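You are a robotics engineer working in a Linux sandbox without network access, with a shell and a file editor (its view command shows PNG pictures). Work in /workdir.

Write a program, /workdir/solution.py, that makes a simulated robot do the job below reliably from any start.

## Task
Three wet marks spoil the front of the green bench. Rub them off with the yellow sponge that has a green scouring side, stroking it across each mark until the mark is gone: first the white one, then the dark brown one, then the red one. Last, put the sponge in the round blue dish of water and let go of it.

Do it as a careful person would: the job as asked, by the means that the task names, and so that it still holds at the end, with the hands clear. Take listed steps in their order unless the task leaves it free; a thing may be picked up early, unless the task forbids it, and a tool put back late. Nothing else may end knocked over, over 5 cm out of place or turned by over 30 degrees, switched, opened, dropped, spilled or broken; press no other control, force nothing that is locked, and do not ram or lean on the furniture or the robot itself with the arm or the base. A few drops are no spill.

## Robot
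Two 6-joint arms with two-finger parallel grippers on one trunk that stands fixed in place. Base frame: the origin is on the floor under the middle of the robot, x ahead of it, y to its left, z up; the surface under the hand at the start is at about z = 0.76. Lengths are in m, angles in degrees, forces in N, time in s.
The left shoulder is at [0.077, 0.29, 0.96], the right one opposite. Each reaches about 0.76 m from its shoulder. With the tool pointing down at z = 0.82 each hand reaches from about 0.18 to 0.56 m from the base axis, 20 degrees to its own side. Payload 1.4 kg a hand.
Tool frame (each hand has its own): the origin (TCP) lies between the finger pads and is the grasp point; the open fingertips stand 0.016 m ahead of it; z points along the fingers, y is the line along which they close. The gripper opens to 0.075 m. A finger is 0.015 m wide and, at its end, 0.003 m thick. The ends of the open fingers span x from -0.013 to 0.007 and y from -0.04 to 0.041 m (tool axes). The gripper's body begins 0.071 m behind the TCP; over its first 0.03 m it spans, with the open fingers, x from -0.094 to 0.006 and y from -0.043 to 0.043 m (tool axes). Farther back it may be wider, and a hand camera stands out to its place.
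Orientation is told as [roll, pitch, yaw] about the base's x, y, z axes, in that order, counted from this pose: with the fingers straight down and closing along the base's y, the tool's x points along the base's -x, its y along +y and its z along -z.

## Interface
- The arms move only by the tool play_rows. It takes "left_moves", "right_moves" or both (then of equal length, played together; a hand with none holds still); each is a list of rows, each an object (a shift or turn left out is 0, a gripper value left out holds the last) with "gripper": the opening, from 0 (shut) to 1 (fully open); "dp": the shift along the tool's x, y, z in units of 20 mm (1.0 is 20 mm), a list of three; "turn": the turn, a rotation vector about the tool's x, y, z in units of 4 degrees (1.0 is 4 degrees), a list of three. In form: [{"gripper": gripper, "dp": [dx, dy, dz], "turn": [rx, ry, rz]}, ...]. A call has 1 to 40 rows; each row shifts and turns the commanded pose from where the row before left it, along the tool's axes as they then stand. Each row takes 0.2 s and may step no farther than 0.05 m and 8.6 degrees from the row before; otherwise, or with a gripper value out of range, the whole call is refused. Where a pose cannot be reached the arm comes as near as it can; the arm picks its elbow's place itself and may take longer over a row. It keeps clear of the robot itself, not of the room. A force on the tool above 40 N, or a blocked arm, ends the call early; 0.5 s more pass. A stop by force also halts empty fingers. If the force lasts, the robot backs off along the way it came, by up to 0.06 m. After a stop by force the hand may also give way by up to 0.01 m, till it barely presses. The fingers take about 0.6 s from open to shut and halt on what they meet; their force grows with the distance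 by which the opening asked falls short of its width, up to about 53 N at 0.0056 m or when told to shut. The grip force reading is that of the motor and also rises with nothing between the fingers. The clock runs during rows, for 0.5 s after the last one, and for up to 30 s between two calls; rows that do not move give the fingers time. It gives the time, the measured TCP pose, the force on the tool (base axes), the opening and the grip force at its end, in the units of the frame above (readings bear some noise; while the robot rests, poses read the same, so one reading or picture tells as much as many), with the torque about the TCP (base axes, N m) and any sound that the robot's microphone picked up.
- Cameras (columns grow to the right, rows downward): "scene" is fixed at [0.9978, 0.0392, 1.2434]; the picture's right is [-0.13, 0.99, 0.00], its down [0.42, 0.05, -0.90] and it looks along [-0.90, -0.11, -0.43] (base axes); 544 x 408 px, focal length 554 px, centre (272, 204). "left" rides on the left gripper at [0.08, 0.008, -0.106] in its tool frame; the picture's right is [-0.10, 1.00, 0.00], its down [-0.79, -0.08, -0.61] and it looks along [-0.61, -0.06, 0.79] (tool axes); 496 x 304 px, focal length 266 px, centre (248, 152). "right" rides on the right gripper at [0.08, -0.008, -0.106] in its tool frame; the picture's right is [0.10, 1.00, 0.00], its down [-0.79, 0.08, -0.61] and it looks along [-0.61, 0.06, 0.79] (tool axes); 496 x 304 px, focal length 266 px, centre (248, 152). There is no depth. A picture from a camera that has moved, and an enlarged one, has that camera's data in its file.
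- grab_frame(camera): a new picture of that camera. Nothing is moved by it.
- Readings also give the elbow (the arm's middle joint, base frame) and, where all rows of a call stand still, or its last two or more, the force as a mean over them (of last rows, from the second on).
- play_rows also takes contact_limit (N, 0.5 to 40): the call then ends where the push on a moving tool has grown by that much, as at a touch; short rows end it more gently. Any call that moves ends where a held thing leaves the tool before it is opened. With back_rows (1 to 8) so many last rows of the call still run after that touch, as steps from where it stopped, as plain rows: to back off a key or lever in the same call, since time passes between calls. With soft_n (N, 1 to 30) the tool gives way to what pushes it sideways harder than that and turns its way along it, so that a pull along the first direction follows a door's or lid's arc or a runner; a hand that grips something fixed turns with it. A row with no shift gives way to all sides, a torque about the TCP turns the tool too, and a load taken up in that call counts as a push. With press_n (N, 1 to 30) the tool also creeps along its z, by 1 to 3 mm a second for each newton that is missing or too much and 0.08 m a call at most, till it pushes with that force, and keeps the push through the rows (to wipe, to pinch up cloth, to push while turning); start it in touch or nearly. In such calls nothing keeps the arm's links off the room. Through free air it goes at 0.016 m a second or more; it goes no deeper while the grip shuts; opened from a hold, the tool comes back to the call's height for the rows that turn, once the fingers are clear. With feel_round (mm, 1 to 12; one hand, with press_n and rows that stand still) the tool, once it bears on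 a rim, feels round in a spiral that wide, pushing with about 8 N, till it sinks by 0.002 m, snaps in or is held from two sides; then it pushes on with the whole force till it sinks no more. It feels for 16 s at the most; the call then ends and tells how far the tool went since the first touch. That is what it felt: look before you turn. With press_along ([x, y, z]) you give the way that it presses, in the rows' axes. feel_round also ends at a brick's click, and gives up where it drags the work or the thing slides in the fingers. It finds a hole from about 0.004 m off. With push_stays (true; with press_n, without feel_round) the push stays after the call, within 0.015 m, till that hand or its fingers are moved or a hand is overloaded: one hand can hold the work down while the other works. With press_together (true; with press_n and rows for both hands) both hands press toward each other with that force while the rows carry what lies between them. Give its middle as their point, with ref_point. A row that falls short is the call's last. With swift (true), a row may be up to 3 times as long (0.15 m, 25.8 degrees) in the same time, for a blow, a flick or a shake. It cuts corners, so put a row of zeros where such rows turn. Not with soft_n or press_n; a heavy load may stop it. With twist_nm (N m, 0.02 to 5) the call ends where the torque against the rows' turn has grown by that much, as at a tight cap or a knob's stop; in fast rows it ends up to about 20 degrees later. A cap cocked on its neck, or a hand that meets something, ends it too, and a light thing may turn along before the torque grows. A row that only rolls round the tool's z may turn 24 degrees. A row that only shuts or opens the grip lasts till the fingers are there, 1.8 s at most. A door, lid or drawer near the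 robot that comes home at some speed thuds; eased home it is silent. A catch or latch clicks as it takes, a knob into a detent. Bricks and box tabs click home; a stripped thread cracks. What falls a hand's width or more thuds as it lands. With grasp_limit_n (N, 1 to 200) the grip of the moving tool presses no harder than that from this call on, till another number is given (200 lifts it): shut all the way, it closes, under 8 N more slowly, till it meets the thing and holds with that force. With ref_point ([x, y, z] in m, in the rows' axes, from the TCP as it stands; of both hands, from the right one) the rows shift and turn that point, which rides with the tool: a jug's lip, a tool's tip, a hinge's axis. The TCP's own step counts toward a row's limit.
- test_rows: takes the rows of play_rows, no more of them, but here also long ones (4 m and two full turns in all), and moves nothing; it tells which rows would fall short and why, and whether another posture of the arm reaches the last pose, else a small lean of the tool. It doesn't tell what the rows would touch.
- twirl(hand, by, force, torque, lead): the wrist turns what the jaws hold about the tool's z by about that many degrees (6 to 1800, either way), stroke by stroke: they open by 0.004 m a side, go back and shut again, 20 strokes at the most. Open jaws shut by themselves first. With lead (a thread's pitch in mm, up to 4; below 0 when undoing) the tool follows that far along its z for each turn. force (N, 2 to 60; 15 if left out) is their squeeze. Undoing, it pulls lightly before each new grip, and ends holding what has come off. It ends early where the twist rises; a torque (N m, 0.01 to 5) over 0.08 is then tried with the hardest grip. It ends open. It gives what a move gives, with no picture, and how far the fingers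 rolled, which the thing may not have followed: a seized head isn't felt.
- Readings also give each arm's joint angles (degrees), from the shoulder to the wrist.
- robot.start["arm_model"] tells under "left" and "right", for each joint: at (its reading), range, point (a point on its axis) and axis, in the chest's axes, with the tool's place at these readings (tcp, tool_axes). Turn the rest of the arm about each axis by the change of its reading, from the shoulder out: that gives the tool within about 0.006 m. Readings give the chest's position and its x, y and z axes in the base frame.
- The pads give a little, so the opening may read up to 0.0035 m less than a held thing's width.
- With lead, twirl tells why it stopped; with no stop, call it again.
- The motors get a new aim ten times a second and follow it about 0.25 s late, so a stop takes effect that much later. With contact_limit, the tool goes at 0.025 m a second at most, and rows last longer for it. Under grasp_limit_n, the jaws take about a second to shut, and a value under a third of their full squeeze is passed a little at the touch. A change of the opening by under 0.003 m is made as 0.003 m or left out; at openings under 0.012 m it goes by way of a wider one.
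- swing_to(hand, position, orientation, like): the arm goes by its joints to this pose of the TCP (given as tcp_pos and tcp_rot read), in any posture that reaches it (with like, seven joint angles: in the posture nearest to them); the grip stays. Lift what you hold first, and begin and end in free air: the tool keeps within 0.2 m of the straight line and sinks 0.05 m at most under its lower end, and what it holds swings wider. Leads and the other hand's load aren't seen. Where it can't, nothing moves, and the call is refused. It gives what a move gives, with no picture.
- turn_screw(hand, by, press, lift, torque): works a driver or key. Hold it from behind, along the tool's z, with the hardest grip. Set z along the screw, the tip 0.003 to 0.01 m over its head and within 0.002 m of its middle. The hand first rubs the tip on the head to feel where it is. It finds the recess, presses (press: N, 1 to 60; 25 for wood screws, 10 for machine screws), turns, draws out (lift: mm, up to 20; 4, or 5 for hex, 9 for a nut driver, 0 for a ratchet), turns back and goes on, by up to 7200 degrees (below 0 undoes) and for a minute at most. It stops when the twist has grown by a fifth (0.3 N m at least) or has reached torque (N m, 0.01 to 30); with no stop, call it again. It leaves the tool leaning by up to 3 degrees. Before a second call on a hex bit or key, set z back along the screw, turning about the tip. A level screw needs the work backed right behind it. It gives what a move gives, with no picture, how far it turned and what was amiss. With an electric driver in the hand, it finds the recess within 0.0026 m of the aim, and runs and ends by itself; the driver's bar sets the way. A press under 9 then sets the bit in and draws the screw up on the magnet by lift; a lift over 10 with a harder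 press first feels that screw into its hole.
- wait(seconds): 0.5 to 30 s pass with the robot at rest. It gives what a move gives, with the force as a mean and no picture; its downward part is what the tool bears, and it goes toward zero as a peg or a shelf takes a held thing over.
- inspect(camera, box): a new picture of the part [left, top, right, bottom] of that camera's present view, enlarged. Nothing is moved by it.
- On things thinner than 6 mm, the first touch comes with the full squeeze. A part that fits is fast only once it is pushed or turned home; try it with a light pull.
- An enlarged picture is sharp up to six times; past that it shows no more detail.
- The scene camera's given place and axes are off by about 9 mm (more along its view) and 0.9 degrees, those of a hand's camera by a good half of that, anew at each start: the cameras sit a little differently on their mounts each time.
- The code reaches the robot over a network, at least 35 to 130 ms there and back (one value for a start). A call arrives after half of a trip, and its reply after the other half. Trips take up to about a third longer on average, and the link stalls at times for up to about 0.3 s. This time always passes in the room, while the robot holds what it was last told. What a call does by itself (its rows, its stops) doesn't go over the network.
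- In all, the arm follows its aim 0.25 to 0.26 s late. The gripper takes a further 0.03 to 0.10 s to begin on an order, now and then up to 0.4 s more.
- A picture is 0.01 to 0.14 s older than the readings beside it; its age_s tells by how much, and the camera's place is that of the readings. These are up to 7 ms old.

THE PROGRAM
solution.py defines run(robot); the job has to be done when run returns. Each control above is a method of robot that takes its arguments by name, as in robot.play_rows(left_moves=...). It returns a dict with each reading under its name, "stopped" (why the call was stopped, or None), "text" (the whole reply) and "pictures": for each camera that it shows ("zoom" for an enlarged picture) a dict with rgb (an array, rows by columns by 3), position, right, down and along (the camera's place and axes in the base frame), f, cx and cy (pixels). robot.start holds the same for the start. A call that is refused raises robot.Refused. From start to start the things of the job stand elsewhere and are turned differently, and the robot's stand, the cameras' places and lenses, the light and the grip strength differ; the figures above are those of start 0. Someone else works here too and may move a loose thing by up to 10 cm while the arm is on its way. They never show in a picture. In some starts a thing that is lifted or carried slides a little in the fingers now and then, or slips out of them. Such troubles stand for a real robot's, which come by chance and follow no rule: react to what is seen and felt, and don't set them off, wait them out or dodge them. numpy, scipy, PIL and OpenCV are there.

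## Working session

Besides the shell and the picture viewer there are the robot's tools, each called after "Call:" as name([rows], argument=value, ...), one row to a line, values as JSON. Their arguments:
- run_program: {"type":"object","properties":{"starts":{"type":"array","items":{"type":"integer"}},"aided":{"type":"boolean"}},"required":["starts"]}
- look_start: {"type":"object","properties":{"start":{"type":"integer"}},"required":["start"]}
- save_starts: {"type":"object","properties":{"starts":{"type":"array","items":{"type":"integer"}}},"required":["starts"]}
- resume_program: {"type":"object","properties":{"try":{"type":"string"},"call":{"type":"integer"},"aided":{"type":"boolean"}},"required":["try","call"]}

Start 0 reads:
time_s: 0.0
left_tcp_pos: [0.3043, 0.1351, 1.0052]
left_tcp_rot: [-0.4, 0.1, -0.1]
left_force: [0.3, 0.1, 0.4]
left_moment: [0.03, 0.01, -0.04]
left_grip_width: 0.075
left_finger_force: 0.0
left_joint angles: [29.6, 13.4, 0.0, 83.8, 82.7, 89.6, 29.5]
left_elbow: [0.13, 0.2598, 1.2172]
right_tcp_pos: [0.2944, -0.1549, 1.0053]
right_tcp_rot: [0.4, 0.0, 0.1]
right_force: [-0.6, 0.0, -0.3]
right_moment: [0.01, 0.02, -0.02]
right_grip_width: 0.075
right_finger_force: 0.1
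right_joint angles: [27.3, 9.2, 0.0, 88.9, 81.7, 89.6, 27.2]
right_elbow: [0.1151, -0.2719, 1.2209]
chest position: [0.0001, -0.0001, 0.9599]
chest axes: [[1.0, -0.0002, 0.0], [0.0002, 1.0, 0.0], [0.0, 0.0, 1.0]]
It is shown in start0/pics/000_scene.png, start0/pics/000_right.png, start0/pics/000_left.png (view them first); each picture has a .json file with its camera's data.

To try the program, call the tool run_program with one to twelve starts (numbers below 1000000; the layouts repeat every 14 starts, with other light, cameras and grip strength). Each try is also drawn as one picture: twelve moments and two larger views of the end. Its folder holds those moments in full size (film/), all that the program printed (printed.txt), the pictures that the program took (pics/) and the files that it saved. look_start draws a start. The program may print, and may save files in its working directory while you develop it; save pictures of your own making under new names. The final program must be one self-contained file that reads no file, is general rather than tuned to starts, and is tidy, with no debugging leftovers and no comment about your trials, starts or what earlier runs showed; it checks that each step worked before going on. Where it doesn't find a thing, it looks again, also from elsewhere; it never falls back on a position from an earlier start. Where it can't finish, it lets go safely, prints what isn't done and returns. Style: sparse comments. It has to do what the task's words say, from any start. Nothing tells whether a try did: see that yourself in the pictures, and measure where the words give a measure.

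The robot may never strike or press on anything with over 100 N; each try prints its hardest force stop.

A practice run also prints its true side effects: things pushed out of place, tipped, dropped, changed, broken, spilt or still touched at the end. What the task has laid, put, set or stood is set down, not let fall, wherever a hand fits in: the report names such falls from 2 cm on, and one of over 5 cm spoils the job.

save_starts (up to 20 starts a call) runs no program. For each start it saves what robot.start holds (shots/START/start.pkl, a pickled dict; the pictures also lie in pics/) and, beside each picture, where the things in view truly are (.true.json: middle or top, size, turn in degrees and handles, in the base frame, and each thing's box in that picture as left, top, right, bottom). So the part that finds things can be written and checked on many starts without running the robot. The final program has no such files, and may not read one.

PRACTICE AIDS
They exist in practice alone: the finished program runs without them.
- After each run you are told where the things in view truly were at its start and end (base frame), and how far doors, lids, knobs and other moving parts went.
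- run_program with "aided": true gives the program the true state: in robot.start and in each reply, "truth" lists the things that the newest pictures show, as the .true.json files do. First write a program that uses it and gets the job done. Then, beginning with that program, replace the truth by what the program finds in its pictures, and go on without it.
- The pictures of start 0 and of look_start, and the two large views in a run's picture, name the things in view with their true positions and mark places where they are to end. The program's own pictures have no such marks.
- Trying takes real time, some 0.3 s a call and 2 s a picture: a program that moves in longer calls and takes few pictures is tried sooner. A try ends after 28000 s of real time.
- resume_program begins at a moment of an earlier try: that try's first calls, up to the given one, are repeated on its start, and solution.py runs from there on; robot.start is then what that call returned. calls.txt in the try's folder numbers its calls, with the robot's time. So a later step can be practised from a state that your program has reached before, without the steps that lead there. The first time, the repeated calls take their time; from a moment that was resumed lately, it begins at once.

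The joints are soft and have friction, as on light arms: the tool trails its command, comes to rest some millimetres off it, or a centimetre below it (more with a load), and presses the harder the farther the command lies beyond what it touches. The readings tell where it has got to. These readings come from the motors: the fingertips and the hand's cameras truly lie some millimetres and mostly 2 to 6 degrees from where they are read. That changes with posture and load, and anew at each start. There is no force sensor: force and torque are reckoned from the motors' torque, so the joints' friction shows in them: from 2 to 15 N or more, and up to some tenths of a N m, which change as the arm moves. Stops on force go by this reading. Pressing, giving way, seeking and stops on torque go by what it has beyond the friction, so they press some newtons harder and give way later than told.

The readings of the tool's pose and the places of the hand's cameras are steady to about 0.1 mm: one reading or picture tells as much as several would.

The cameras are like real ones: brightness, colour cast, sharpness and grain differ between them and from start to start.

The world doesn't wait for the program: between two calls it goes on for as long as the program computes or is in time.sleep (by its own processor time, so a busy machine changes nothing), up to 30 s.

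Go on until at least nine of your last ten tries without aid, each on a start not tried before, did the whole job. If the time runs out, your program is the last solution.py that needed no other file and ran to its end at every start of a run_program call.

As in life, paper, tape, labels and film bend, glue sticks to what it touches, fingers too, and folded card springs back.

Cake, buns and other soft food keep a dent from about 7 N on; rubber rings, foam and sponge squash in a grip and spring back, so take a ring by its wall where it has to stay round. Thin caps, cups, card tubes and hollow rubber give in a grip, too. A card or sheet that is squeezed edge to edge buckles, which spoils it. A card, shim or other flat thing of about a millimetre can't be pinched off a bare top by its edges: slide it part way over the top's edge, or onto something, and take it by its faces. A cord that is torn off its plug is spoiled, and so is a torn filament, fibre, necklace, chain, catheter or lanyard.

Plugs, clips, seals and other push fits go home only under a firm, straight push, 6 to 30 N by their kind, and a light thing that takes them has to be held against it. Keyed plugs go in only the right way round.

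```bash
cd /workdir; ls -laR . | head -50; cat start0/pics/*.json; nproc; free -g; python3 -V
```

```text
.:
total 16
drwxr-xr-x  4 agent agent 4096 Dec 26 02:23 .
drwxr-xr-x 22 root  root  4096 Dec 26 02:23 ..
drwxr-xr-x  2 agent agent 4096 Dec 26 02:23 pics
drwxr-xr-x  3 agent agent 4096 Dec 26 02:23 start0

./pics:
total 8
drwxr-xr-x 2 agent agent 4096 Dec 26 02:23 .
drwxr-xr-x 4 agent agent 4096 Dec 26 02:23 ..

./start0:
total 12
drwxr-xr-x 3 agent agent 4096 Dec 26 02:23 .
drwxr-xr-x 4 agent agent 4096 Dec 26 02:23 ..
drwxr-xr-x 2 agent agent 4096 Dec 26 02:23 pics

./start0/pics:
total 644
drwxr-xr-x 2 agent agent   4096 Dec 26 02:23 .
drwxr-xr-x 3 agent agent   4096 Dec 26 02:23 ..
-rw-r--r-- 1 agent agent    198 Jan  1  1970 000_left.json
-rw-r--r-- 1 agent agent 173925 Jan  1  1970 000_left.png
-rw-r--r-- 1 agent agent    196 Jan  1  1970 000_right.json
-rw-r--r-- 1 agent agent 214756 Jan  1  1970 000_right.png
-rw-r--r-- 1 agent agent    195 Jan  1  1970 000_scene.json
-rw-r--r-- 1 agent agent 244063 Jan  1  1970 000_scene.png
{"position": [0.2248, 0.1432, 1.1113], "right": [0.1003, 0.995, -0.0057], "down": [0.787, -0.0758, 0.6123], "along": [0.6088, -0.0659, -0.7906], "f": 265.5, "cx": 248.0, "cy": 152.0, "age_s": 0.123}{"position": [0.2137, -0.1637, 1.112], "right": [-0.098, 0.9952, 0.009], "down": [0.7856, 0.0718, 0.6146], "along": [0.6109, 0.0673, -0.7888], "f": 265.5, "cx": 248.0, "cy": 152.0, "age_s": 0.125}{"position": [0.9978, 0.0392, 1.2434], "right": [-0.1261, 0.992, 0.0], "down": [0.4245, 0.054, -0.9038], "along": [-0.8966, -0.114, -0.4279], "f": 554.1, "cx": 272.0, "cy": 204.0, "age_s": 0.128}2
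               total        used        free      shared  buff/cache   available
Mem:               3           0           3           0           0           3
Swap:              0           0           0
Python 3.13.15
```

View /workdir/start0/pics/000_scene.png

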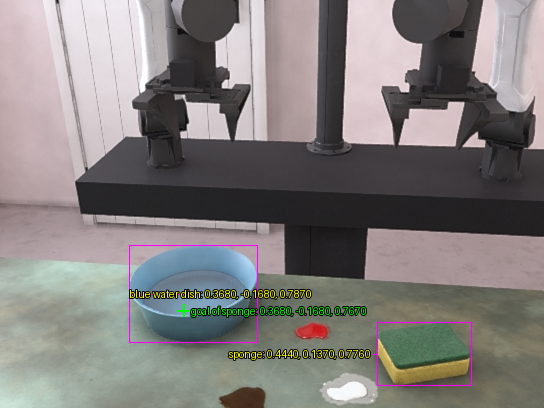

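View /workdir/start0/pics/000_left.png

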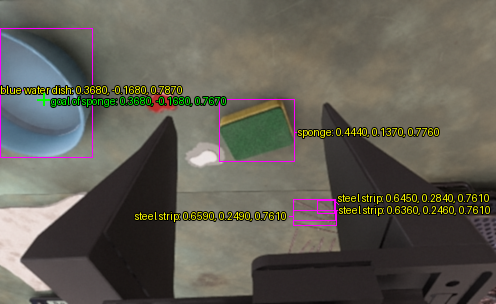

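View /workdir/start0/pics/000_right.png

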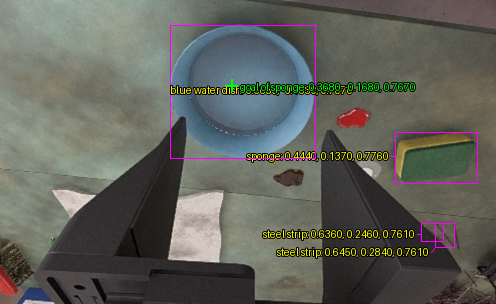

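Call:
save_starts(starts=[0,1,2,3,4,5,6,7,8,9,10,11,12,13,14,15,16,17,18,19])

```text
shots/0: start.pkl, pics/000_scene.true.json, pics/000_right.true.json, pics/000_left.true.json
shots/1: start.pkl, pics/000_scene.true.json, pics/000_right.true.json, pics/000_left.true.json
shots/2: start.pkl, pics/000_scene.true.json, pics/000_right.true.json, pics/000_left.true.json
shots/3: start.pkl, pics/000_scene.true.json, pics/000_right.true.json, pics/000_left.true.json
shots/4: start.pkl, pics/000_scene.true.json, pics/000_right.true.json, pics/000_left.true.json
shots/5: start.pkl, pics/000_scene.true.json, pics/000_right.true.json, pics/000_left.true.json
shots/6: start.pkl, pics/000_scene.true.json, pics/000_right.true.json, pics/000_left.true.json
shots/7: start.pkl, pics/000_scene.true.json, pics/000_right.true.json, pics/000_left.true.json
shots/8: start.pkl, pics/000_scene.true.json, pics/000_right.true.json, pics/000_left.true.json
shots/9: start.pkl, pics/000_scene.true.json, pics/000_right.true.json, pics/000_left.true.json
shots/10: start.pkl, pics/000_scene.true.json, pics/000_right.true.json, pics/000_left.true.json
shots/11: start.pkl, pics/000_scene.true.json, pics/000_right.true.json, pics/000_left.true.json
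shots/12: start.pkl, pics/000_scene.true.json, pics/000_right.true.json, pics/000_left.true.json
shots/13: start.pkl, pics/000_scene.true.json, pics/000_right.true.json, pics/000_left.true.json
shots/14: start.pkl, pics/000_scene.true.json, pics/000_right.true.json, pics/000_left.true.json
shots/15: start.pkl, pics/000_scene.true.json, pics/000_right.true.json, pics/000_left.true.json
shots/16: start.pkl, pics/000_scene.true.json, pics/000_right.true.json, pics/000_left.true.json
shots/17: start.pkl, pics/000_scene.true.json, pics/000_right.true.json, pics/000_left.true.json
shots/18: start.pkl, pics/000_scene.true.json, pics/000_right.true.json, pics/000_left.true.json
shots/19: start.pkl, pics/000_scene.true.json, pics/000_right.true.json, pics/000_left.true.json
```

```bash
cd /workdir; ls shots/0 shots/0/pics; cat shots/0/pics/*.true.json; python3 -c "
import pickle
d=pickle.load(open('shots/0/start.pkl','rb'))
for k,v in d.items():
    if k=='pictures':
        for c,p in v.items(): print(c,{a:(b if a!='rgb' else (b.shape,b.dtype)) for a,b in p.items()})
    else: print(k,repr(v))
"
```

```text
shots/0:
pics
start.pkl

shots/0/pics:
000_left.json
000_left.png
000_left.true.json
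000_right.json
000_right.png
000_right.true.json
000_scene.json
000_scene.png
000_scene.true.json
{"time_s": 0.0, "things": [{"name": "sponge", "centre": [0.444, 0.137, 0.776], "corners": [[0.487, 0.104, 0.763], [0.458, 0.189, 0.763], [0.401, 0.17, 0.763], [0.43, 0.085, 0.777]], "top_z": 0.792, "box": [219, 99, 294, 161]}, {"name": "blue water dish", "centre": [0.368, -0.168, 0.787], "size": [0.176, 0.172, 0.054], "yaw": 0.0, "tilt": 0, "foot_top_z": [0.76, 0.814], "box": [0, 28, 92, 157]}, {"name": "steel strip", "centre": [0.636, 0.246, 0.761], "size": [0.104, 0.004, 0.002], "yaw": 57.0, "tilt": 0, "foot_top_z": [0.76, 0.762], "box": [293, 199, 335, 220]}, {"name": "steel strip", "centre": [0.645, 0.284, 0.761], "size": [0.104, 0.004, 0.002], "yaw": 49.0, "tilt": 0, "foot_top_z": [0.76, 0.762], "box": [317, 200, 334, 213]}, {"name": "steel strip", "centre": [0.659, 0.249, 0.761], "size": [0.104, 0.004, 0.002], "yaw": 64.0, "tilt": 0, "foot_top_z": [0.76, 0.762], "box": [293, 210, 336, 225]}]}{"time_s": 0.0, "things": [{"name": "sponge", "centre": [0.444, 0.137, 0.776], "corners": [[0.487, 0.104, 0.763], [0.458, 0.189, 0.763], [0.401, 0.17, 0.763], [0.43, 0.085, 0.777]], "top_z": 0.792, "box": [395, 132, 477, 183]}, {"name": "blue water dish", "centre": [0.368, -0.168, 0.787], "size": [0.176, 0.172, 0.054], "yaw": 0.0, "tilt": 0, "foot_top_z": [0.76, 0.814], "box": [170, 25, 315, 158]}, {"name": "steel strip", "centre": [0.636, 0.246, 0.761], "size": [0.104, 0.004, 0.002], "yaw": 57.0, "tilt": 0, "foot_top_z": [0.76, 0.762], "box": [421, 223, 443, 241]}, {"name": "steel strip", "centre": [0.645, 0.284, 0.761], "size": [0.104, 0.004, 0.002], "yaw": 49.0, "tilt": 0, "foot_top_z": [0.76, 0.762], "box": [435, 223, 454, 247]}, {"name": "steel strip", "centre": [0.659, 0.249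, 0.761], "size": [0.104, 0.004, 0.002], "yaw": 64.0, "tilt": 0, "foot_top_z": [0.76, 0.762]}]}{"time_s": 0.0, "things": [{"name": "sponge", "centre": [0.444, 0.137, 0.776], "corners": [[0.487, 0.104, 0.763], [0.458, 0.189, 0.763], [0.401, 0.17, 0.763], [0.43, 0.085, 0.777]], "top_z": 0.792, "box": [377, 322, 471, 385]}, {"name": "blue water dish", "centre": [0.368, -0.168, 0.787], "size": [0.176, 0.172, 0.054], "yaw": 0.0, "tilt": 0, "foot_top_z": [0.76, 0.814], "box": [129, 245, 257, 342]}, {"name": "steel strip", "centre": [0.636, 0.246, 0.761], "size": [0.104, 0.004, 0.002], "yaw": 57.0, "tilt": 0, "foot_top_z": [0.76, 0.762]}, {"name": "steel strip", "centre": [0.645, 0.284, 0.761], "size": [0.104, 0.004, 0.002], "yaw": 49.0, "tilt": 0, "foot_top_z": [0.76, 0.762]}, {"name": "steel strip", "centre": [0.659, 0.249, 0.761], "size": [0.104, 0.004, 0.002], "yaw": 64.0, "tilt": 0, "foot_top_z": [0.76, 0.762]}]}stopped None
text 'time_s: 0.0\nleft_tcp_pos: [0.3043, 0.1351, 1.0052]\nleft_tcp_rot: [-0.4, 0.1, -0.1]\nleft_force: [0.3, 0.1, 0.4]\nleft_moment: [0.03, 0.01, -0.04]\nleft_grip_width: 0.075\nleft_finger_force: 0.0\nleft_joint angles: [29.6, 13.4, 0.0, 83.8, 82.7, 89.6, 29.5]\nleft_elbow: [0.13, 0.2598, 1.2172]\nright_tcp_pos: [0.2944, -0.1549, 1.0053]\nright_tcp_rot: [0.4, 0.0, 0.1]\nright_force: [-0.6, 0.0, -0.3]\nright_moment: [0.01, 0.02, -0.02]\nright_grip_width: 0.075\nright_finger_force: 0.1\nright_joint angles: [27.3, 9.2, 0.0, 88.9, 81.7, 89.6, 27.2]\nright_elbow: [0.1151, -0.2719, 1.2209]\nchest position: [0.0001, -0.0001, 0.9599]\nchest axes: [[1.0, -0.0002, 0.0], [0.0002, 1.0, 0.0], [0.0, 0.0, 1.0]]'
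time_s 0.0
left_tcp_pos [0.3043, 0.1351, 1.0052]
left_tcp_rot [-0.4, 0.1, -0.1]
left_force [0.3, 0.1, 0.4]
left_moment [0.03, 0.01, -0.04]
left_grip_width 0.075
left_finger_force 0.0
left_joint angles [29.6, 13.4, 0.0, 83.8, 82.7, 89.6, 29.5]
left_elbow [0.13, 0.2598, 1.2172]
right_tcp_pos [0.2944, -0.1549, 1.0053]
right_tcp_rot [0.4, 0.0, 0.1]
right_force [-0.6, 0.0, -0.3]
right_moment [0.01, 0.02, -0.02]
right_grip_width 0.075
right_finger_force 0.1
right_joint angles [27.3, 9.2, 0.0, 88.9, 81.7, 89.6, 27.2]
right_elbow [0.1151, -0.2719, 1.2209]
chest position [0.0001, -0.0001, 0.9599]
chest axes [[1.0, -0.0002, 0.0], [0.0002, 1.0, 0.0], [0.0, 0.0, 1.0]]
scene {'position': array([0.9978, 0.0392, 1.2434]), 'right': array([-0.1261,  0.992 ,  0.    ]), 'down': array([ 0.4245,  0.054 , -0.9038]), 'along': array([-0.8966, -0.114 , -0.4279]), 'f': 554.1, 'cx': 272.0, 'cy': 204.0, 'age_s': 0.128, 'rgb': ((408, 544, 3), dtype('uint8'))}
right {'position': array([ 0.2137, -0.1637,  1.112 ]), 'right': array([-0.098 ,  0.9952,  0.009 ]), 'down': array([0.7856, 0.0718, 0.6146]), 'along': array([ 0.6109,  0.0673, -0.7888]), 'f': 265.5, 'cx': 248.0, 'cy': 152.0, 'age_s': 0.125, 'rgb': ((304, 496, 3), dtype('uint8'))}
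left {'position': array([0.2248, 0.1432, 1.1113]), 'right': array([ 0.1003,  0.995 , -0.0057]), 'down': array([ 0.787 , -0.0758,  0.6123]), 'along': array([ 0.6088, -0.0659, -0.7906]), 'f': 265.5, 'cx': 248.0, 'cy': 152.0, 'age_s': 0.123, 'rgb': ((304, 496, 3), dtype('uint8'))}
arm_model {'left': {'at': [29.59, 13.36, 0.0, 83.85, 82.67, 89.6, 29.51], 'range': [[-148.0, 173.0], [-88.0, 118.0], [0.0, 0.0], [2.0, 175.0], [-88.0, 88.0], [2.0, 178.0], [-118.0, 118.0]], 'point': [[0.06, 0.3, -0.0409], [0.0774, 0.2901, 0.0], [0.0774, 0.2901, 0.0], [0.1304, 0.26, 0.2569], [0.3483, 0.1363, 0.2857], [0.3828, 0.1167, 0.2118], [0.3484, 0.136, 0.1764]], 'axis': [[0.0, 0.0, -1.0], [0.4937, 0.8696, 0.0], [0.0, 0.0, 0.0], [0.4937, 0.8696, 0.0], [0.4937, 0.8696, 0.0], [0.8696, -0.4937, 0.0023], [0.0014, 0.0071, 1.0]], 'slides': [False, False, False, False, False, False, False], 'tcp': [0.3042, 0.1351, 0.0454], 'tool_axes': [[-1.0, 0.0014, 0.0014], [0.0014, 1.0, -0.0071], [-0.0014, -0.0071, -1.0]]}, 'right': {'at': [27.33, 9.15, 0.0, 88.91, 81.7, 89.63, 27.24], 'range': [[-148.0, 173.0], [-88.0, 118.0], [0.0, 0.0], [2.0, 175.0], [-88.0, 88.0], [2.0, 178.0], [-118.0, 118.0]], 'point': [[0.06, -0.3, -0.0409], [0.0778, -0.2908, 0.0], [0.0778, -0.2908, 0.0], [0.1151, -0.2715, 0.2606], [0.338, -0.1563, 0.2857], [0.3734, -0.138, 0.2119], [0.3383, -0.1559, 0.1764]], 'axis': [[0.0, 0.0, 1.0], [-0.4592, 0.8883, 0.0], [0.0, 0.0, 0.0], [-0.4592, 0.8883, 0.0], [-0.4592, 0.8883, 0.0], [-0.8883, -0.4592, -0.0042], [0.0008, 0.0076, -1.0]], 'slides': [False, False, False, False, False, False, False], 'tcp': [0.2944, -0.155, 0.0454], 'tool_axes': [[-1.0, -0.0017, -0.0008], [-0.0017, 1.0, 0.0076], [0.0008, 0.0076, -1.0]]}}
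```

```bash
cd /workdir; mkdir -p dev; cat > dev/mont.py <<'E'
import pickle,numpy as np,cv2
from PIL import Image
for name,ids in (('a',range(0,4)),('b',range(4,8)),('c',range(8,12)),('d',range(12,16)),('e',range(16,20))):
    rows=[]
    for i in ids:
        d=pickle.load(open(f'shots/{i}/start.pkl','rb'))['pictures']
        s=d['scene']['rgb'][104:]
        r=np.hstack([s,d['right']['rgb'],d['left']['rgb']]).copy()
        cv2.putText(r,str(i),(5,25),0,1,(255,255,0),2)
        rows.append(r)
    Image.fromarray(np.vstack(rows)).save(f'dev/m_{name}.png')
E
python3 dev/mont.py
```

```text
(no output)
```

View /workdir/dev/m_a.png

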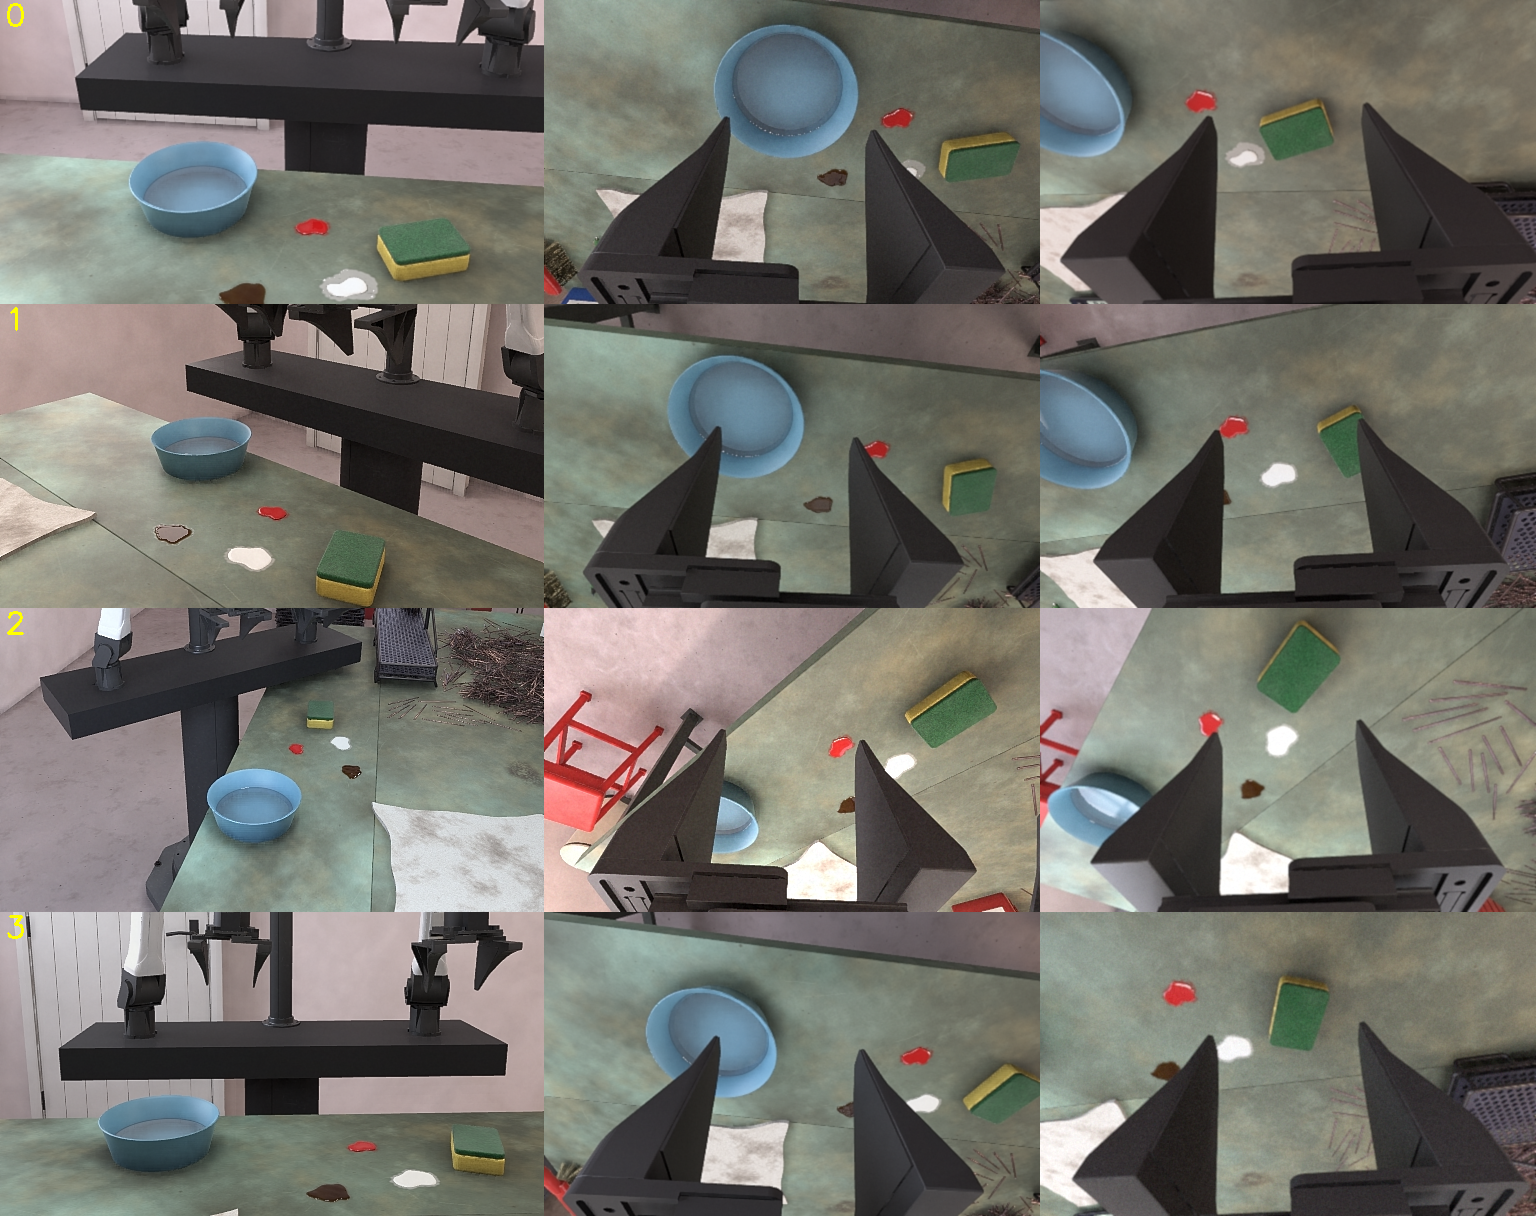

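View /workdir/dev/m_b.png

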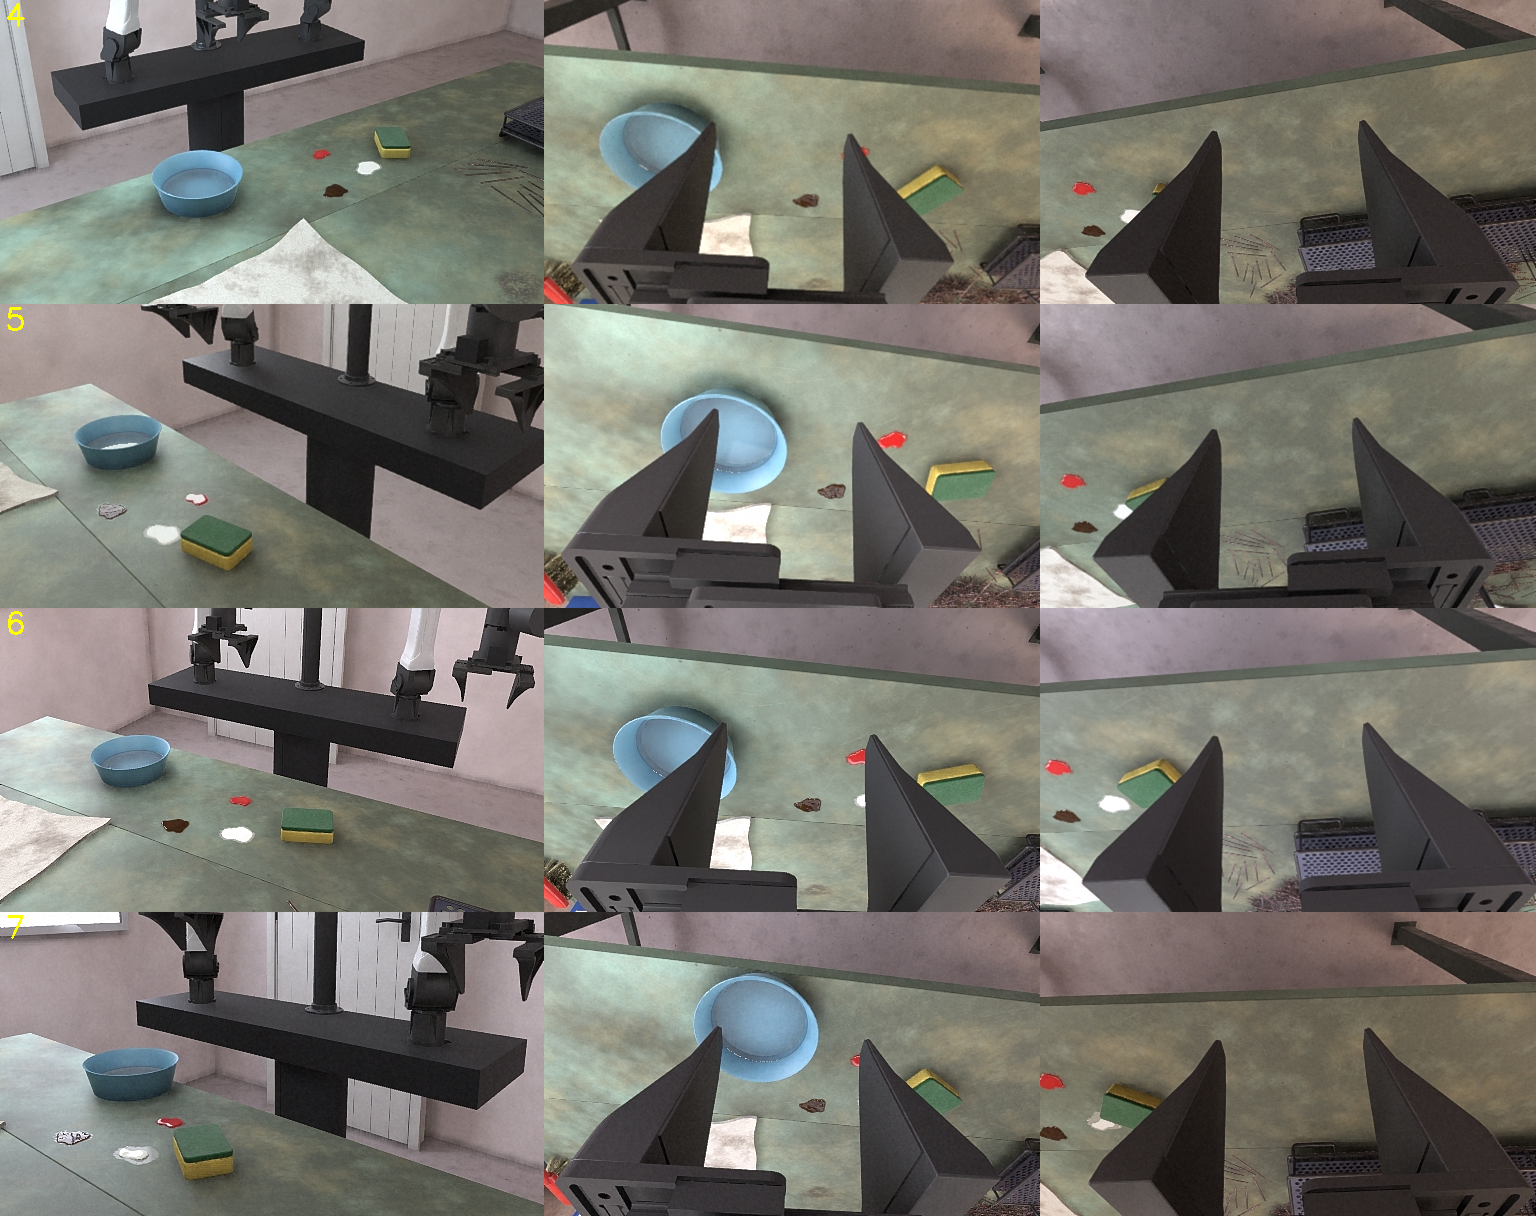

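View /workdir/dev/m_c.png

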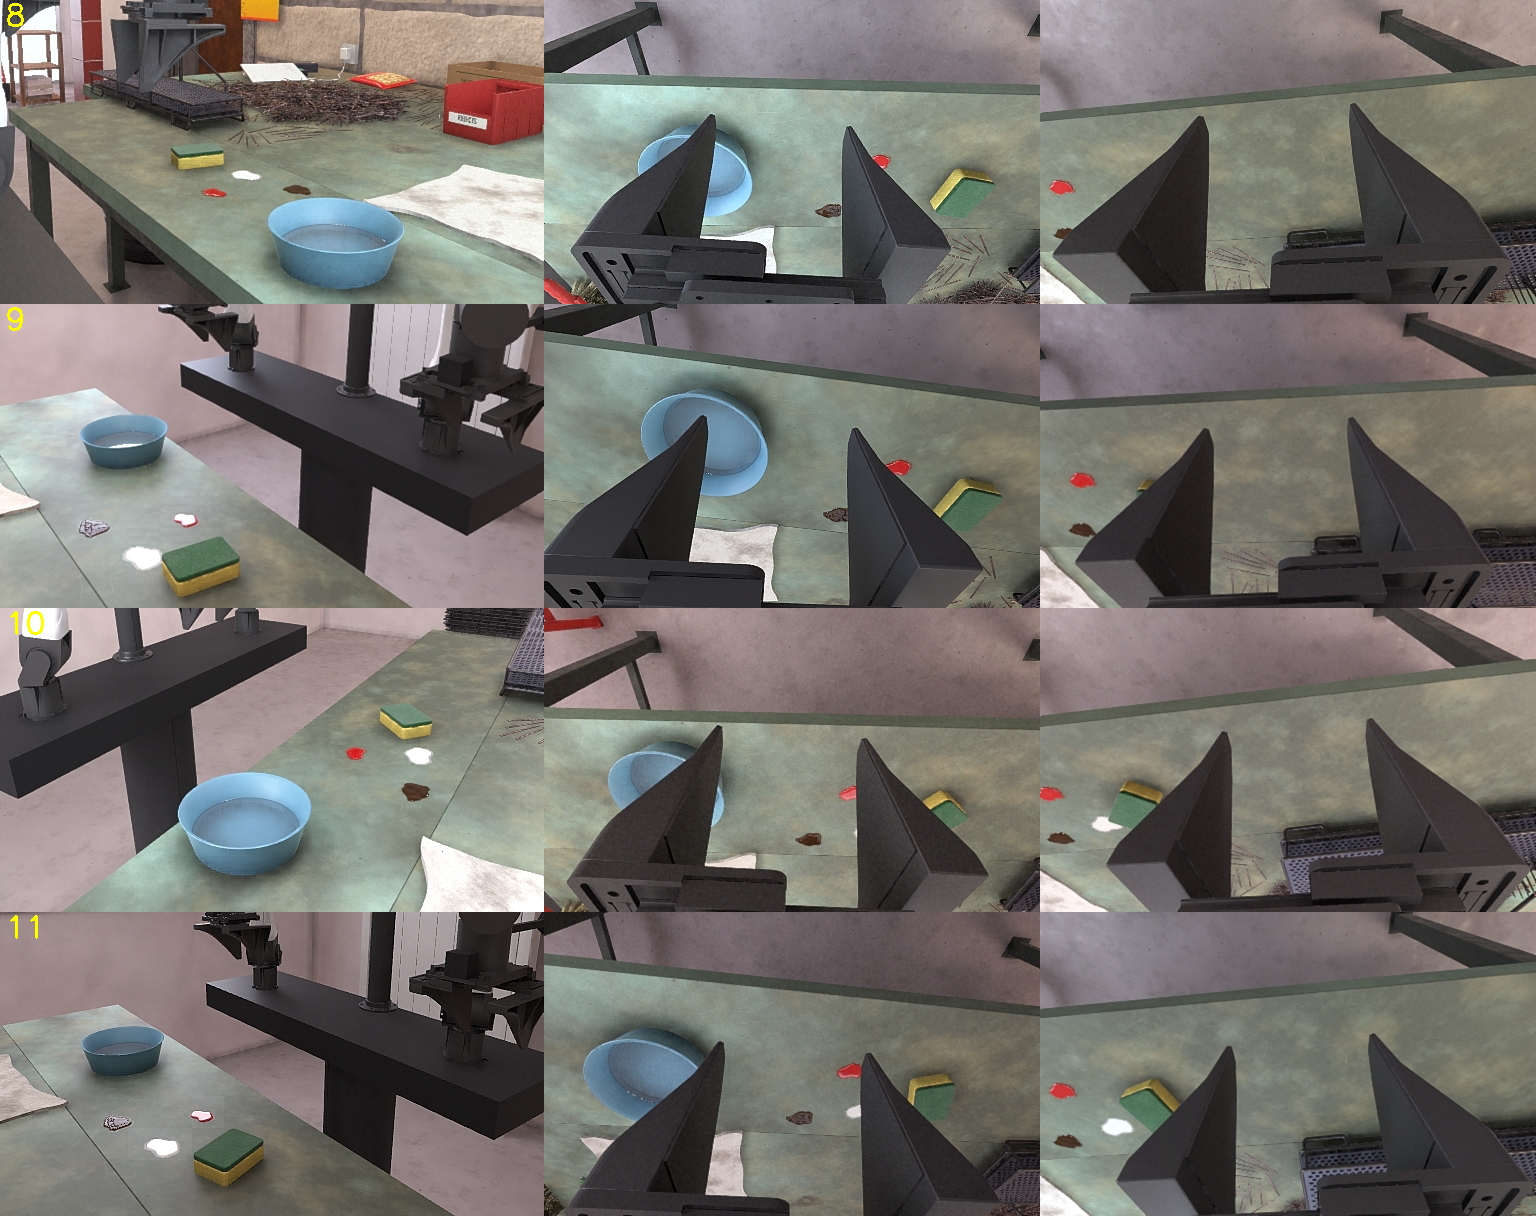

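View /workdir/dev/m_d.png

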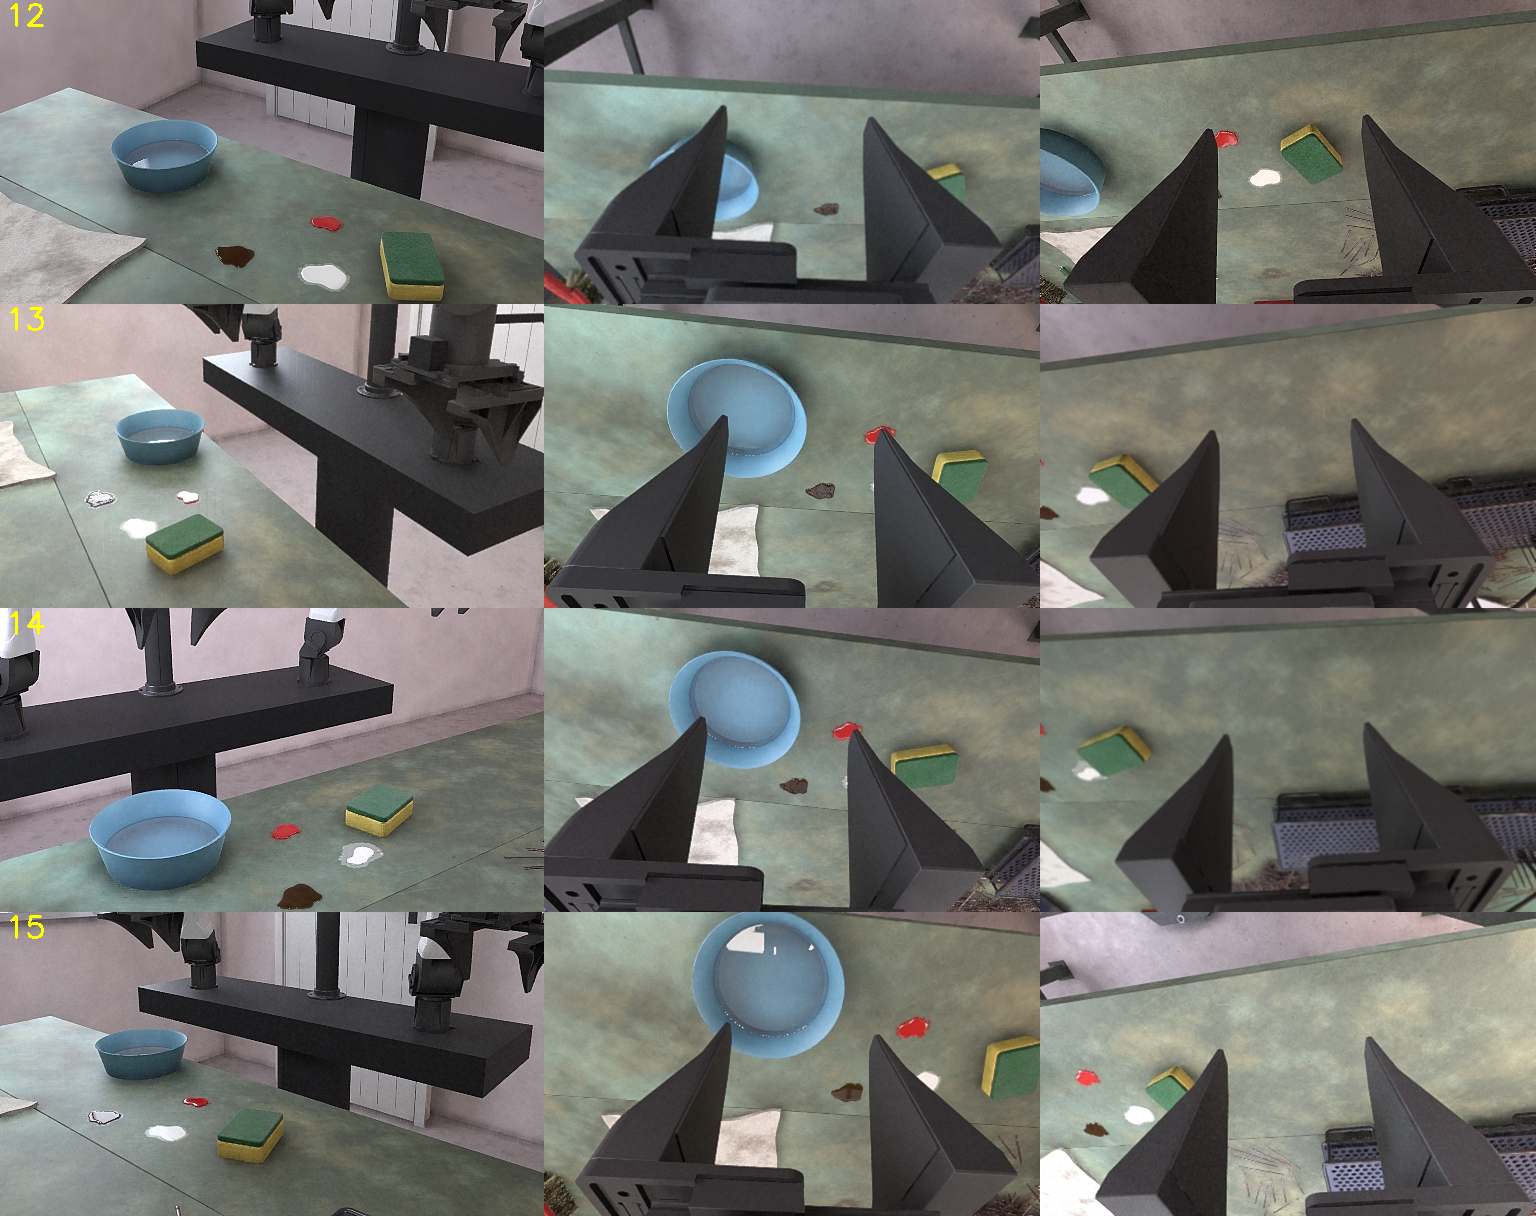

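```bash
cd /workdir; cat > dev/tab.py <<'E'
import pickle,json,numpy as np,sys,glob
for i in sorted(int(p.split('/')[1]) for p in glob.glob('shots/*')):
    d=pickle.load(open(f'shots/{i}/start.pkl','rb'))
    t=json.load(open(f'shots/{i}/pics/000_scene.true.json'))['things']
    s=[x for x in t if x['name']=='sponge'][0]; b=[x for x in t if 'dish' in x['name']][0]
    c=np.array(s['corners']); e1=c[1]-c[0]; e2=c[2]-c[1]
    print(i,'sp',s['centre'],s['top_z'],'%.3f %.3f yaw %.0f'%(np.linalg.norm(e1[:2]),np.linalg.norm(e2[:2]),np.degrees(np.arctan2(e1[1],e1[0]))),'dish',b['centre'],b['size'],b['foot_top_z'])
    print('    L',d['left_tcp_pos'],d['left_tcp_rot'],'R',d['right_tcp_pos'],d['right_tcp_rot'],'cam',d['pictures']['scene']['position'],d['pictures']['scene']['f'],d['pictures']['left']['f'],d['pictures']['right']['f'], d['chest position'], sorted(set(x['name'] for x in t)-{'sponge','blue water dish'}))
E
python3 dev/tab.py
```

```text
0 sp [0.444, 0.137, 0.776] 0.792 0.090 0.060 yaw 109 dish [0.368, -0.168, 0.787] [0.176, 0.172, 0.054] [0.76, 0.814]
    L [0.3043, 0.1351, 1.0052] [-0.4, 0.1, -0.1] R [0.2944, -0.1549, 1.0053] [0.4, 0.0, 0.1] cam [0.9978 0.0392 1.2434] 554.1 265.5 265.5 [0.0001, -0.0001, 0.9599] ['steel strip']
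1 sp [0.448, 0.219, 0.776] 0.792 0.060 0.089 yaw 111 dish [0.351, -0.161, 0.787] [0.176, 0.172, 0.054] [0.76, 0.814]
    L [0.3046, 0.1366, 1.0066] [-0.8, -0.5, -0.1] R [0.2594, -0.0881, 1.0053] [0.1, -0.5, 0.1] cam [0.8852 0.4895 1.1552] 520.0 265.5 265.5 [-0.0001, 0.0, 0.9599] []
2 sp [0.342, 0.136, 0.776] 0.792 0.089 0.060 yaw 140 dish [0.585, -0.218, 0.787] [0.176, 0.172, 0.054] [0.76, 0.814]
    L [0.305, 0.131, 1.0057] [-0.5, 0.2, -0.2] R [0.2594, -0.085, 1.0053] [-0.1, -0.2, 0.3] cam [ 1.3027 -0.6807  1.4262] 560.5 265.5 265.5 [-0.0, 0.0001, 0.9599] ['steel strip']
3 sp [0.445, 0.256, 0.776] 0.792 0.089 0.059 yaw 162 dish [0.395, -0.204, 0.787] [0.176, 0.172, 0.054] [0.76, 0.814]
    L [0.3413, 0.2433, 1.0054] [0.4, -0.3, 0.0] R [0.2575, -0.0924, 1.0053] [0.1, -0.5, 0.0] cam [ 1.1483 -0.0687  1.1063] 526.5 265.5 265.5 [-0.0001, -0.0001, 0.9601] ['steel strip']
4 sp [0.566, 0.155, 0.776] 0.792 0.089 0.060 yaw 147 dish [0.496, -0.307, 0.787] [0.176, 0.172, 0.054] [0.76, 0.814]
    L [0.2723, 0.4495, 1.0269] [0.6, -0.1, 0.1] R [0.3041, -0.1387, 1.0051] [-0.2, -0.2, 0.2] cam [ 1.3657 -0.7184  1.4104] 560.5 265.5 265.5 [-0.0, 0.0001, 0.9601] []
5 sp [0.511, 0.193, 0.776] 0.792 0.089 0.060 yaw 106 dish [0.465, -0.211, 0.787] [0.176, 0.172, 0.054] [0.76, 0.814]
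    L [0.2555, 0.4713, 1.0038] [0.6, 0.1, 0.2] R [0.2998, -0.1441, 1.0051] [0.4, 0.1, 0.2] cam [0.8897 0.7523 1.2568] 529.1 265.5 265.5 [-0.0001, -0.0001, 0.9599] []
6 sp [0.486, 0.213, 0.776] 0.792 0.090 0.060 yaw 111 dish [0.457, -0.235, 0.787] [0.176, 0.172, 0.054] [0.76, 0.814]
    L [0.2556, 0.472, 1.004] [0.7, 0.2, 0.2] R [0.2609, -0.0821, 1.0052] [-0.2, -0.3, 0.2] cam [1.1447 0.4578 1.2795] 457.0 265.5 265.5 [-0.0001, 0.0001, 0.9601] []
7 sp [0.504, 0.185, 0.776] 0.792 0.059 0.090 yaw 150 dish [0.391, -0.133, 0.787] [0.176, 0.172, 0.054] [0.76, 0.814]
    L [0.2515, 0.4792, 1.0032] [0.7, 0.2, 0.0] R [0.2574, -0.0935, 1.0273] [0.0, -0.3, 0.1] cam [0.955  0.6938 1.1063] 536.7 265.5 265.5 [-0.0, -0.0, 0.9601] []
8 sp [0.56, 0.167, 0.776] 0.792 0.090 0.060 yaw 169 dish [0.501, -0.302, 0.787] [0.176, 0.172, 0.054] [0.76, 0.814]
    L [0.2714, 0.4506, 1.0244] [0.6, 0.0, 0.0] R [0.2883, -0.1655, 1.0052] [0.5, 0.1, 0.2] cam [ 0.0144 -0.7984  1.1028] 560.5 265.5 265.5 [0.0001, 0.0001, 0.96] []
9 sp [0.503, 0.236, 0.776] 0.792 0.090 0.059 yaw 173 dish [0.423, -0.198, 0.787] [0.176, 0.172, 0.054] [0.76, 0.814]
    L [0.2409, 0.4876, 1.0041] [0.7, 0.1, 0.1] R [0.2598, -0.0854, 1.0056] [0.0, -0.4, 0.1] cam [0.8237 0.7942 1.2589] 545.2 265.5 265.5 [-0.0, 0.0001, 0.9598] []
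10 sp [0.54, 0.147, 0.776] 0.792 0.090 0.060 yaw 140 dish [0.472, -0.302, 0.787] [0.176, 0.172, 0.054] [0.76, 0.814]
    L [0.2719, 0.4487, 1.0038] [0.7, 0.1, 0.3] R [0.2539, -0.1004, 1.0053] [0.1, -0.3, 0.1] cam [ 0.809  -0.7638  1.1997] 513.1 265.5 265.5 [0.0, 0.0, 0.96] []
11 sp [0.491, 0.206, 0.776] 0.792 0.060 0.089 yaw 108 dish [0.467, -0.265, 0.787] [0.176, 0.172, 0.054] [0.76, 0.814]
    L [0.2595, 0.4697, 1.0032] [0.6, -0.2, 0.1] R [0.2564, -0.0916, 1.0051] [0.2, 0.2, 0.1] cam [0.8445 0.8002 1.2231] 535.6 265.5 265.5 [-0.0001, 0.0002, 0.96] []
12 sp [0.538, 0.239, 0.776] 0.792 0.059 0.090 yaw 120 dish [0.516, -0.199, 0.787] [0.176, 0.172, 0.054] [0.76, 0.814]
    L [0.3214, 0.2268, 1.0049] [0.2, 0.7, 0.0] R [0.2593, -0.0861, 1.0049] [-0.2, -0.1, 0.2] cam [1.0959 0.4039 1.2463] 557.1 265.5 265.5 [-0.0, -0.0001, 0.9599] []
13 sp [0.462, 0.195, 0.776] 0.792 0.061 0.091 yaw 103 dish [0.373, -0.158, 0.787] [0.176, 0.172, 0.054] [0.76, 0.814]
    L [0.2503, 0.4783, 1.0034] [0.6, 0.2, 0.3] R [0.2561, -0.0965, 1.0046] [-0.2, -0.2, 0.1] cam [0.6965 0.8441 1.2368] 560.5 265.5 265.5 [-0.0001, 0.0001, 0.9601] []
14 sp [0.444, 0.137, 0.776] 0.792 0.090 0.060 yaw 109 dish [0.368, -0.168, 0.787] [0.176, 0.172, 0.054] [0.76, 0.814]
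    L [0.2658, 0.4566, 1.0293] [0.6, -0.1, 0.1] R [0.2553, -0.0988, 1.0272] [0.0, -0.4, 0.1] cam [ 0.9789 -0.3913  1.1602] 560.5 265.5 265.5 [-0.0, 0.0, 0.9599] []
15 sp [0.448, 0.219, 0.776] 0.792 0.060 0.089 yaw 111 dish [0.351, -0.161, 0.787] [0.176, 0.172, 0.054] [0.76, 0.814]
    L [0.2503, 0.4816, 1.0017] [0.5, 0.3, -0.1] R [0.3086, -0.126, 1.0059] [0.8, -0.4, 0.2] cam [0.9354 0.6757 1.1167] 527.7 265.5 265.5 [-0.0, 0.0, 0.9599] []
16 sp [0.342, 0.136, 0.776] 0.792 0.089 0.060 yaw 140 dish [0.585, -0.218, 0.787] [0.176, 0.172, 0.054] [0.76, 0.814]
    L [0.2901, 0.1627, 1.0055] [-0.5, 0.2, -0.1] R [0.2544, -0.0969, 1.0055] [0.4, 0.0, 0.2] cam [ 1.2464 -0.8037  1.3389] 560.5 265.5 265.5 [-0.0001, 0.0001, 0.96] ['steel strip']
17 sp [0.445, 0.256, 0.776] 0.792 0.089 0.059 yaw 162 dish [0.395, -0.204, 0.787] [0.176, 0.172, 0.054] [0.76, 0.814]
    L [0.237, 0.4906, 1.0034] [0.8, 0.1, 0.1] R [0.2583, -0.0904, 1.0053] [0.1, -0.5, 0.0] cam [ 1.0246 -0.3998  1.3004] 560.5 265.5 265.5 [0.0001, 0.0001, 0.9599] []
18 sp [0.566, 0.155, 0.776] 0.792 0.089 0.060 yaw 147 dish [0.496, -0.307, 0.787] [0.176, 0.172, 0.054] [0.76, 0.814]
    L [0.2719, 0.4496, 1.0034] [0.7, 0.0, 0.1] R [0.2956, -0.1528, 1.005] [0.4, 0.2, 0.1] cam [1.2927 0.0939 1.2885] 464.8 265.5 265.5 [0.0001, -0.0, 0.9601] []
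19 sp [0.511, 0.193, 0.776] 0.792 0.089 0.060 yaw 106 dish [0.465, -0.211, 0.787] [0.176, 0.172, 0.054] [0.76, 0.814]
    L [0.2536, 0.4688, 1.0033] [0.7, 0.1, 0.2] R [0.262, -0.0721, 1.0056] [0.4, 0.1, 0.2] cam [1.1568 0.3966 1.2652] 473.5 265.5 265.5 [-0.0002, 0.0, 0.9599] []
```

Call:
look_start(start=2)

```text
time_s: 0.0
left_tcp_pos: [0.305, 0.131, 1.0057]
left_tcp_rot: [-0.5, 0.2, -0.2]
left_force: [-0.8, -0.6, 0.2]
left_moment: [-0.01, -0.02, 0.01]
left_grip_width: 0.075
left_finger_force: 0.0
left_joint angles: [30.0, 14.1, 0.0, 82.9, 82.9, 89.5, 29.9]
left_elbow: [0.133, 0.2579, 1.2159]
right_tcp_pos: [0.2594, -0.085, 1.0053]
right_tcp_rot: [-0.1, -0.2, 0.3]
right_force: [0.3, -1.0, 0.1]
right_moment: [0.0, -0.05, -0.01]
right_grip_width: 0.075
right_finger_force: 0.1
right_joint angles: [41.6, 11.7, 0.0, 85.9, 82.3, 90.2, 41.3]
right_elbow: [0.115, -0.2509, 1.2191]
chest position: [-0.0, 0.0001, 0.9599]
chest axes: [[1.0, 0.0, 0.0], [0.0, 1.0, 0.0], [0.0, 0.0, 1.0]]
pictures: runs/002_start2/pics/000_scene.png, runs/002_start2/pics/000_right.png, runs/002_start2/pics/000_left.png
```

```bash
cd /workdir; cat > dev/rect.py <<'E'
import pickle,json,numpy as np,cv2
from PIL import Image
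def proj(p,P):
    d=np.asarray(P,float)-p['position']; z=d@p['along']
    return np.stack([p['cx']+p['f']*(d@p['right'])/z,p['cy']+p['f']*(d@p['down'])/z],-1),z
def rect(p,x0=.25,x1=.75,y0=-.42,y1=.38,res=.002,z=.76):
    xs=np.arange(x1,x0,-res); ys=np.arange(y1,y0,-res)
    X,Y=np.meshgrid(xs,ys,indexing='ij')
    uv,d=proj(p,np.stack([X,Y,X*0+z],-1)); uv[d<=0]=-1
    return cv2.remap(p['rgb'],uv[...,0].astype('f')-.5,uv[...,1].astype('f')-.5,cv2.INTER_LINEAR)
if __name__=='__main__':
    ims=[]
    for i in range(16):
        d=pickle.load(open(f'shots/{i}/start.pkl','rb'))['pictures']
        im=rect(d['scene']).copy()
        t=json.load(open(f'shots/{i}/pics/000_scene.true.json'))['things']
        f=lambda P:(int((.38-P[1])/.002),int((.75-P[0])/.002))
        for x in t:
            if x['name']=='sponge': cv2.polylines(im,[np.array([f(c) for c in x['corners']])],True,(255,0,255),1)
            if 'dish' in x['name']: cv2.circle(im,f(x['centre']),35,(255,0,255),1)
        for s in (.3,-.3):
            for r in (.49,.617): cv2.circle(im,f((.06,s)),int(r/.002),(255,255,0) if s>0 else (0,255,255),1)
        cv2.putText(im,str(i),(5,25),0,1,(255,255,0),2)
        ims.append(im)
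    Image.fromarray(np.vstack([np.hstack(ims[k:k+4]) for k in range(0,16,4)])).save('dev/rect.png')
E
python3 dev/rect.py
```

```text
(no output)
```

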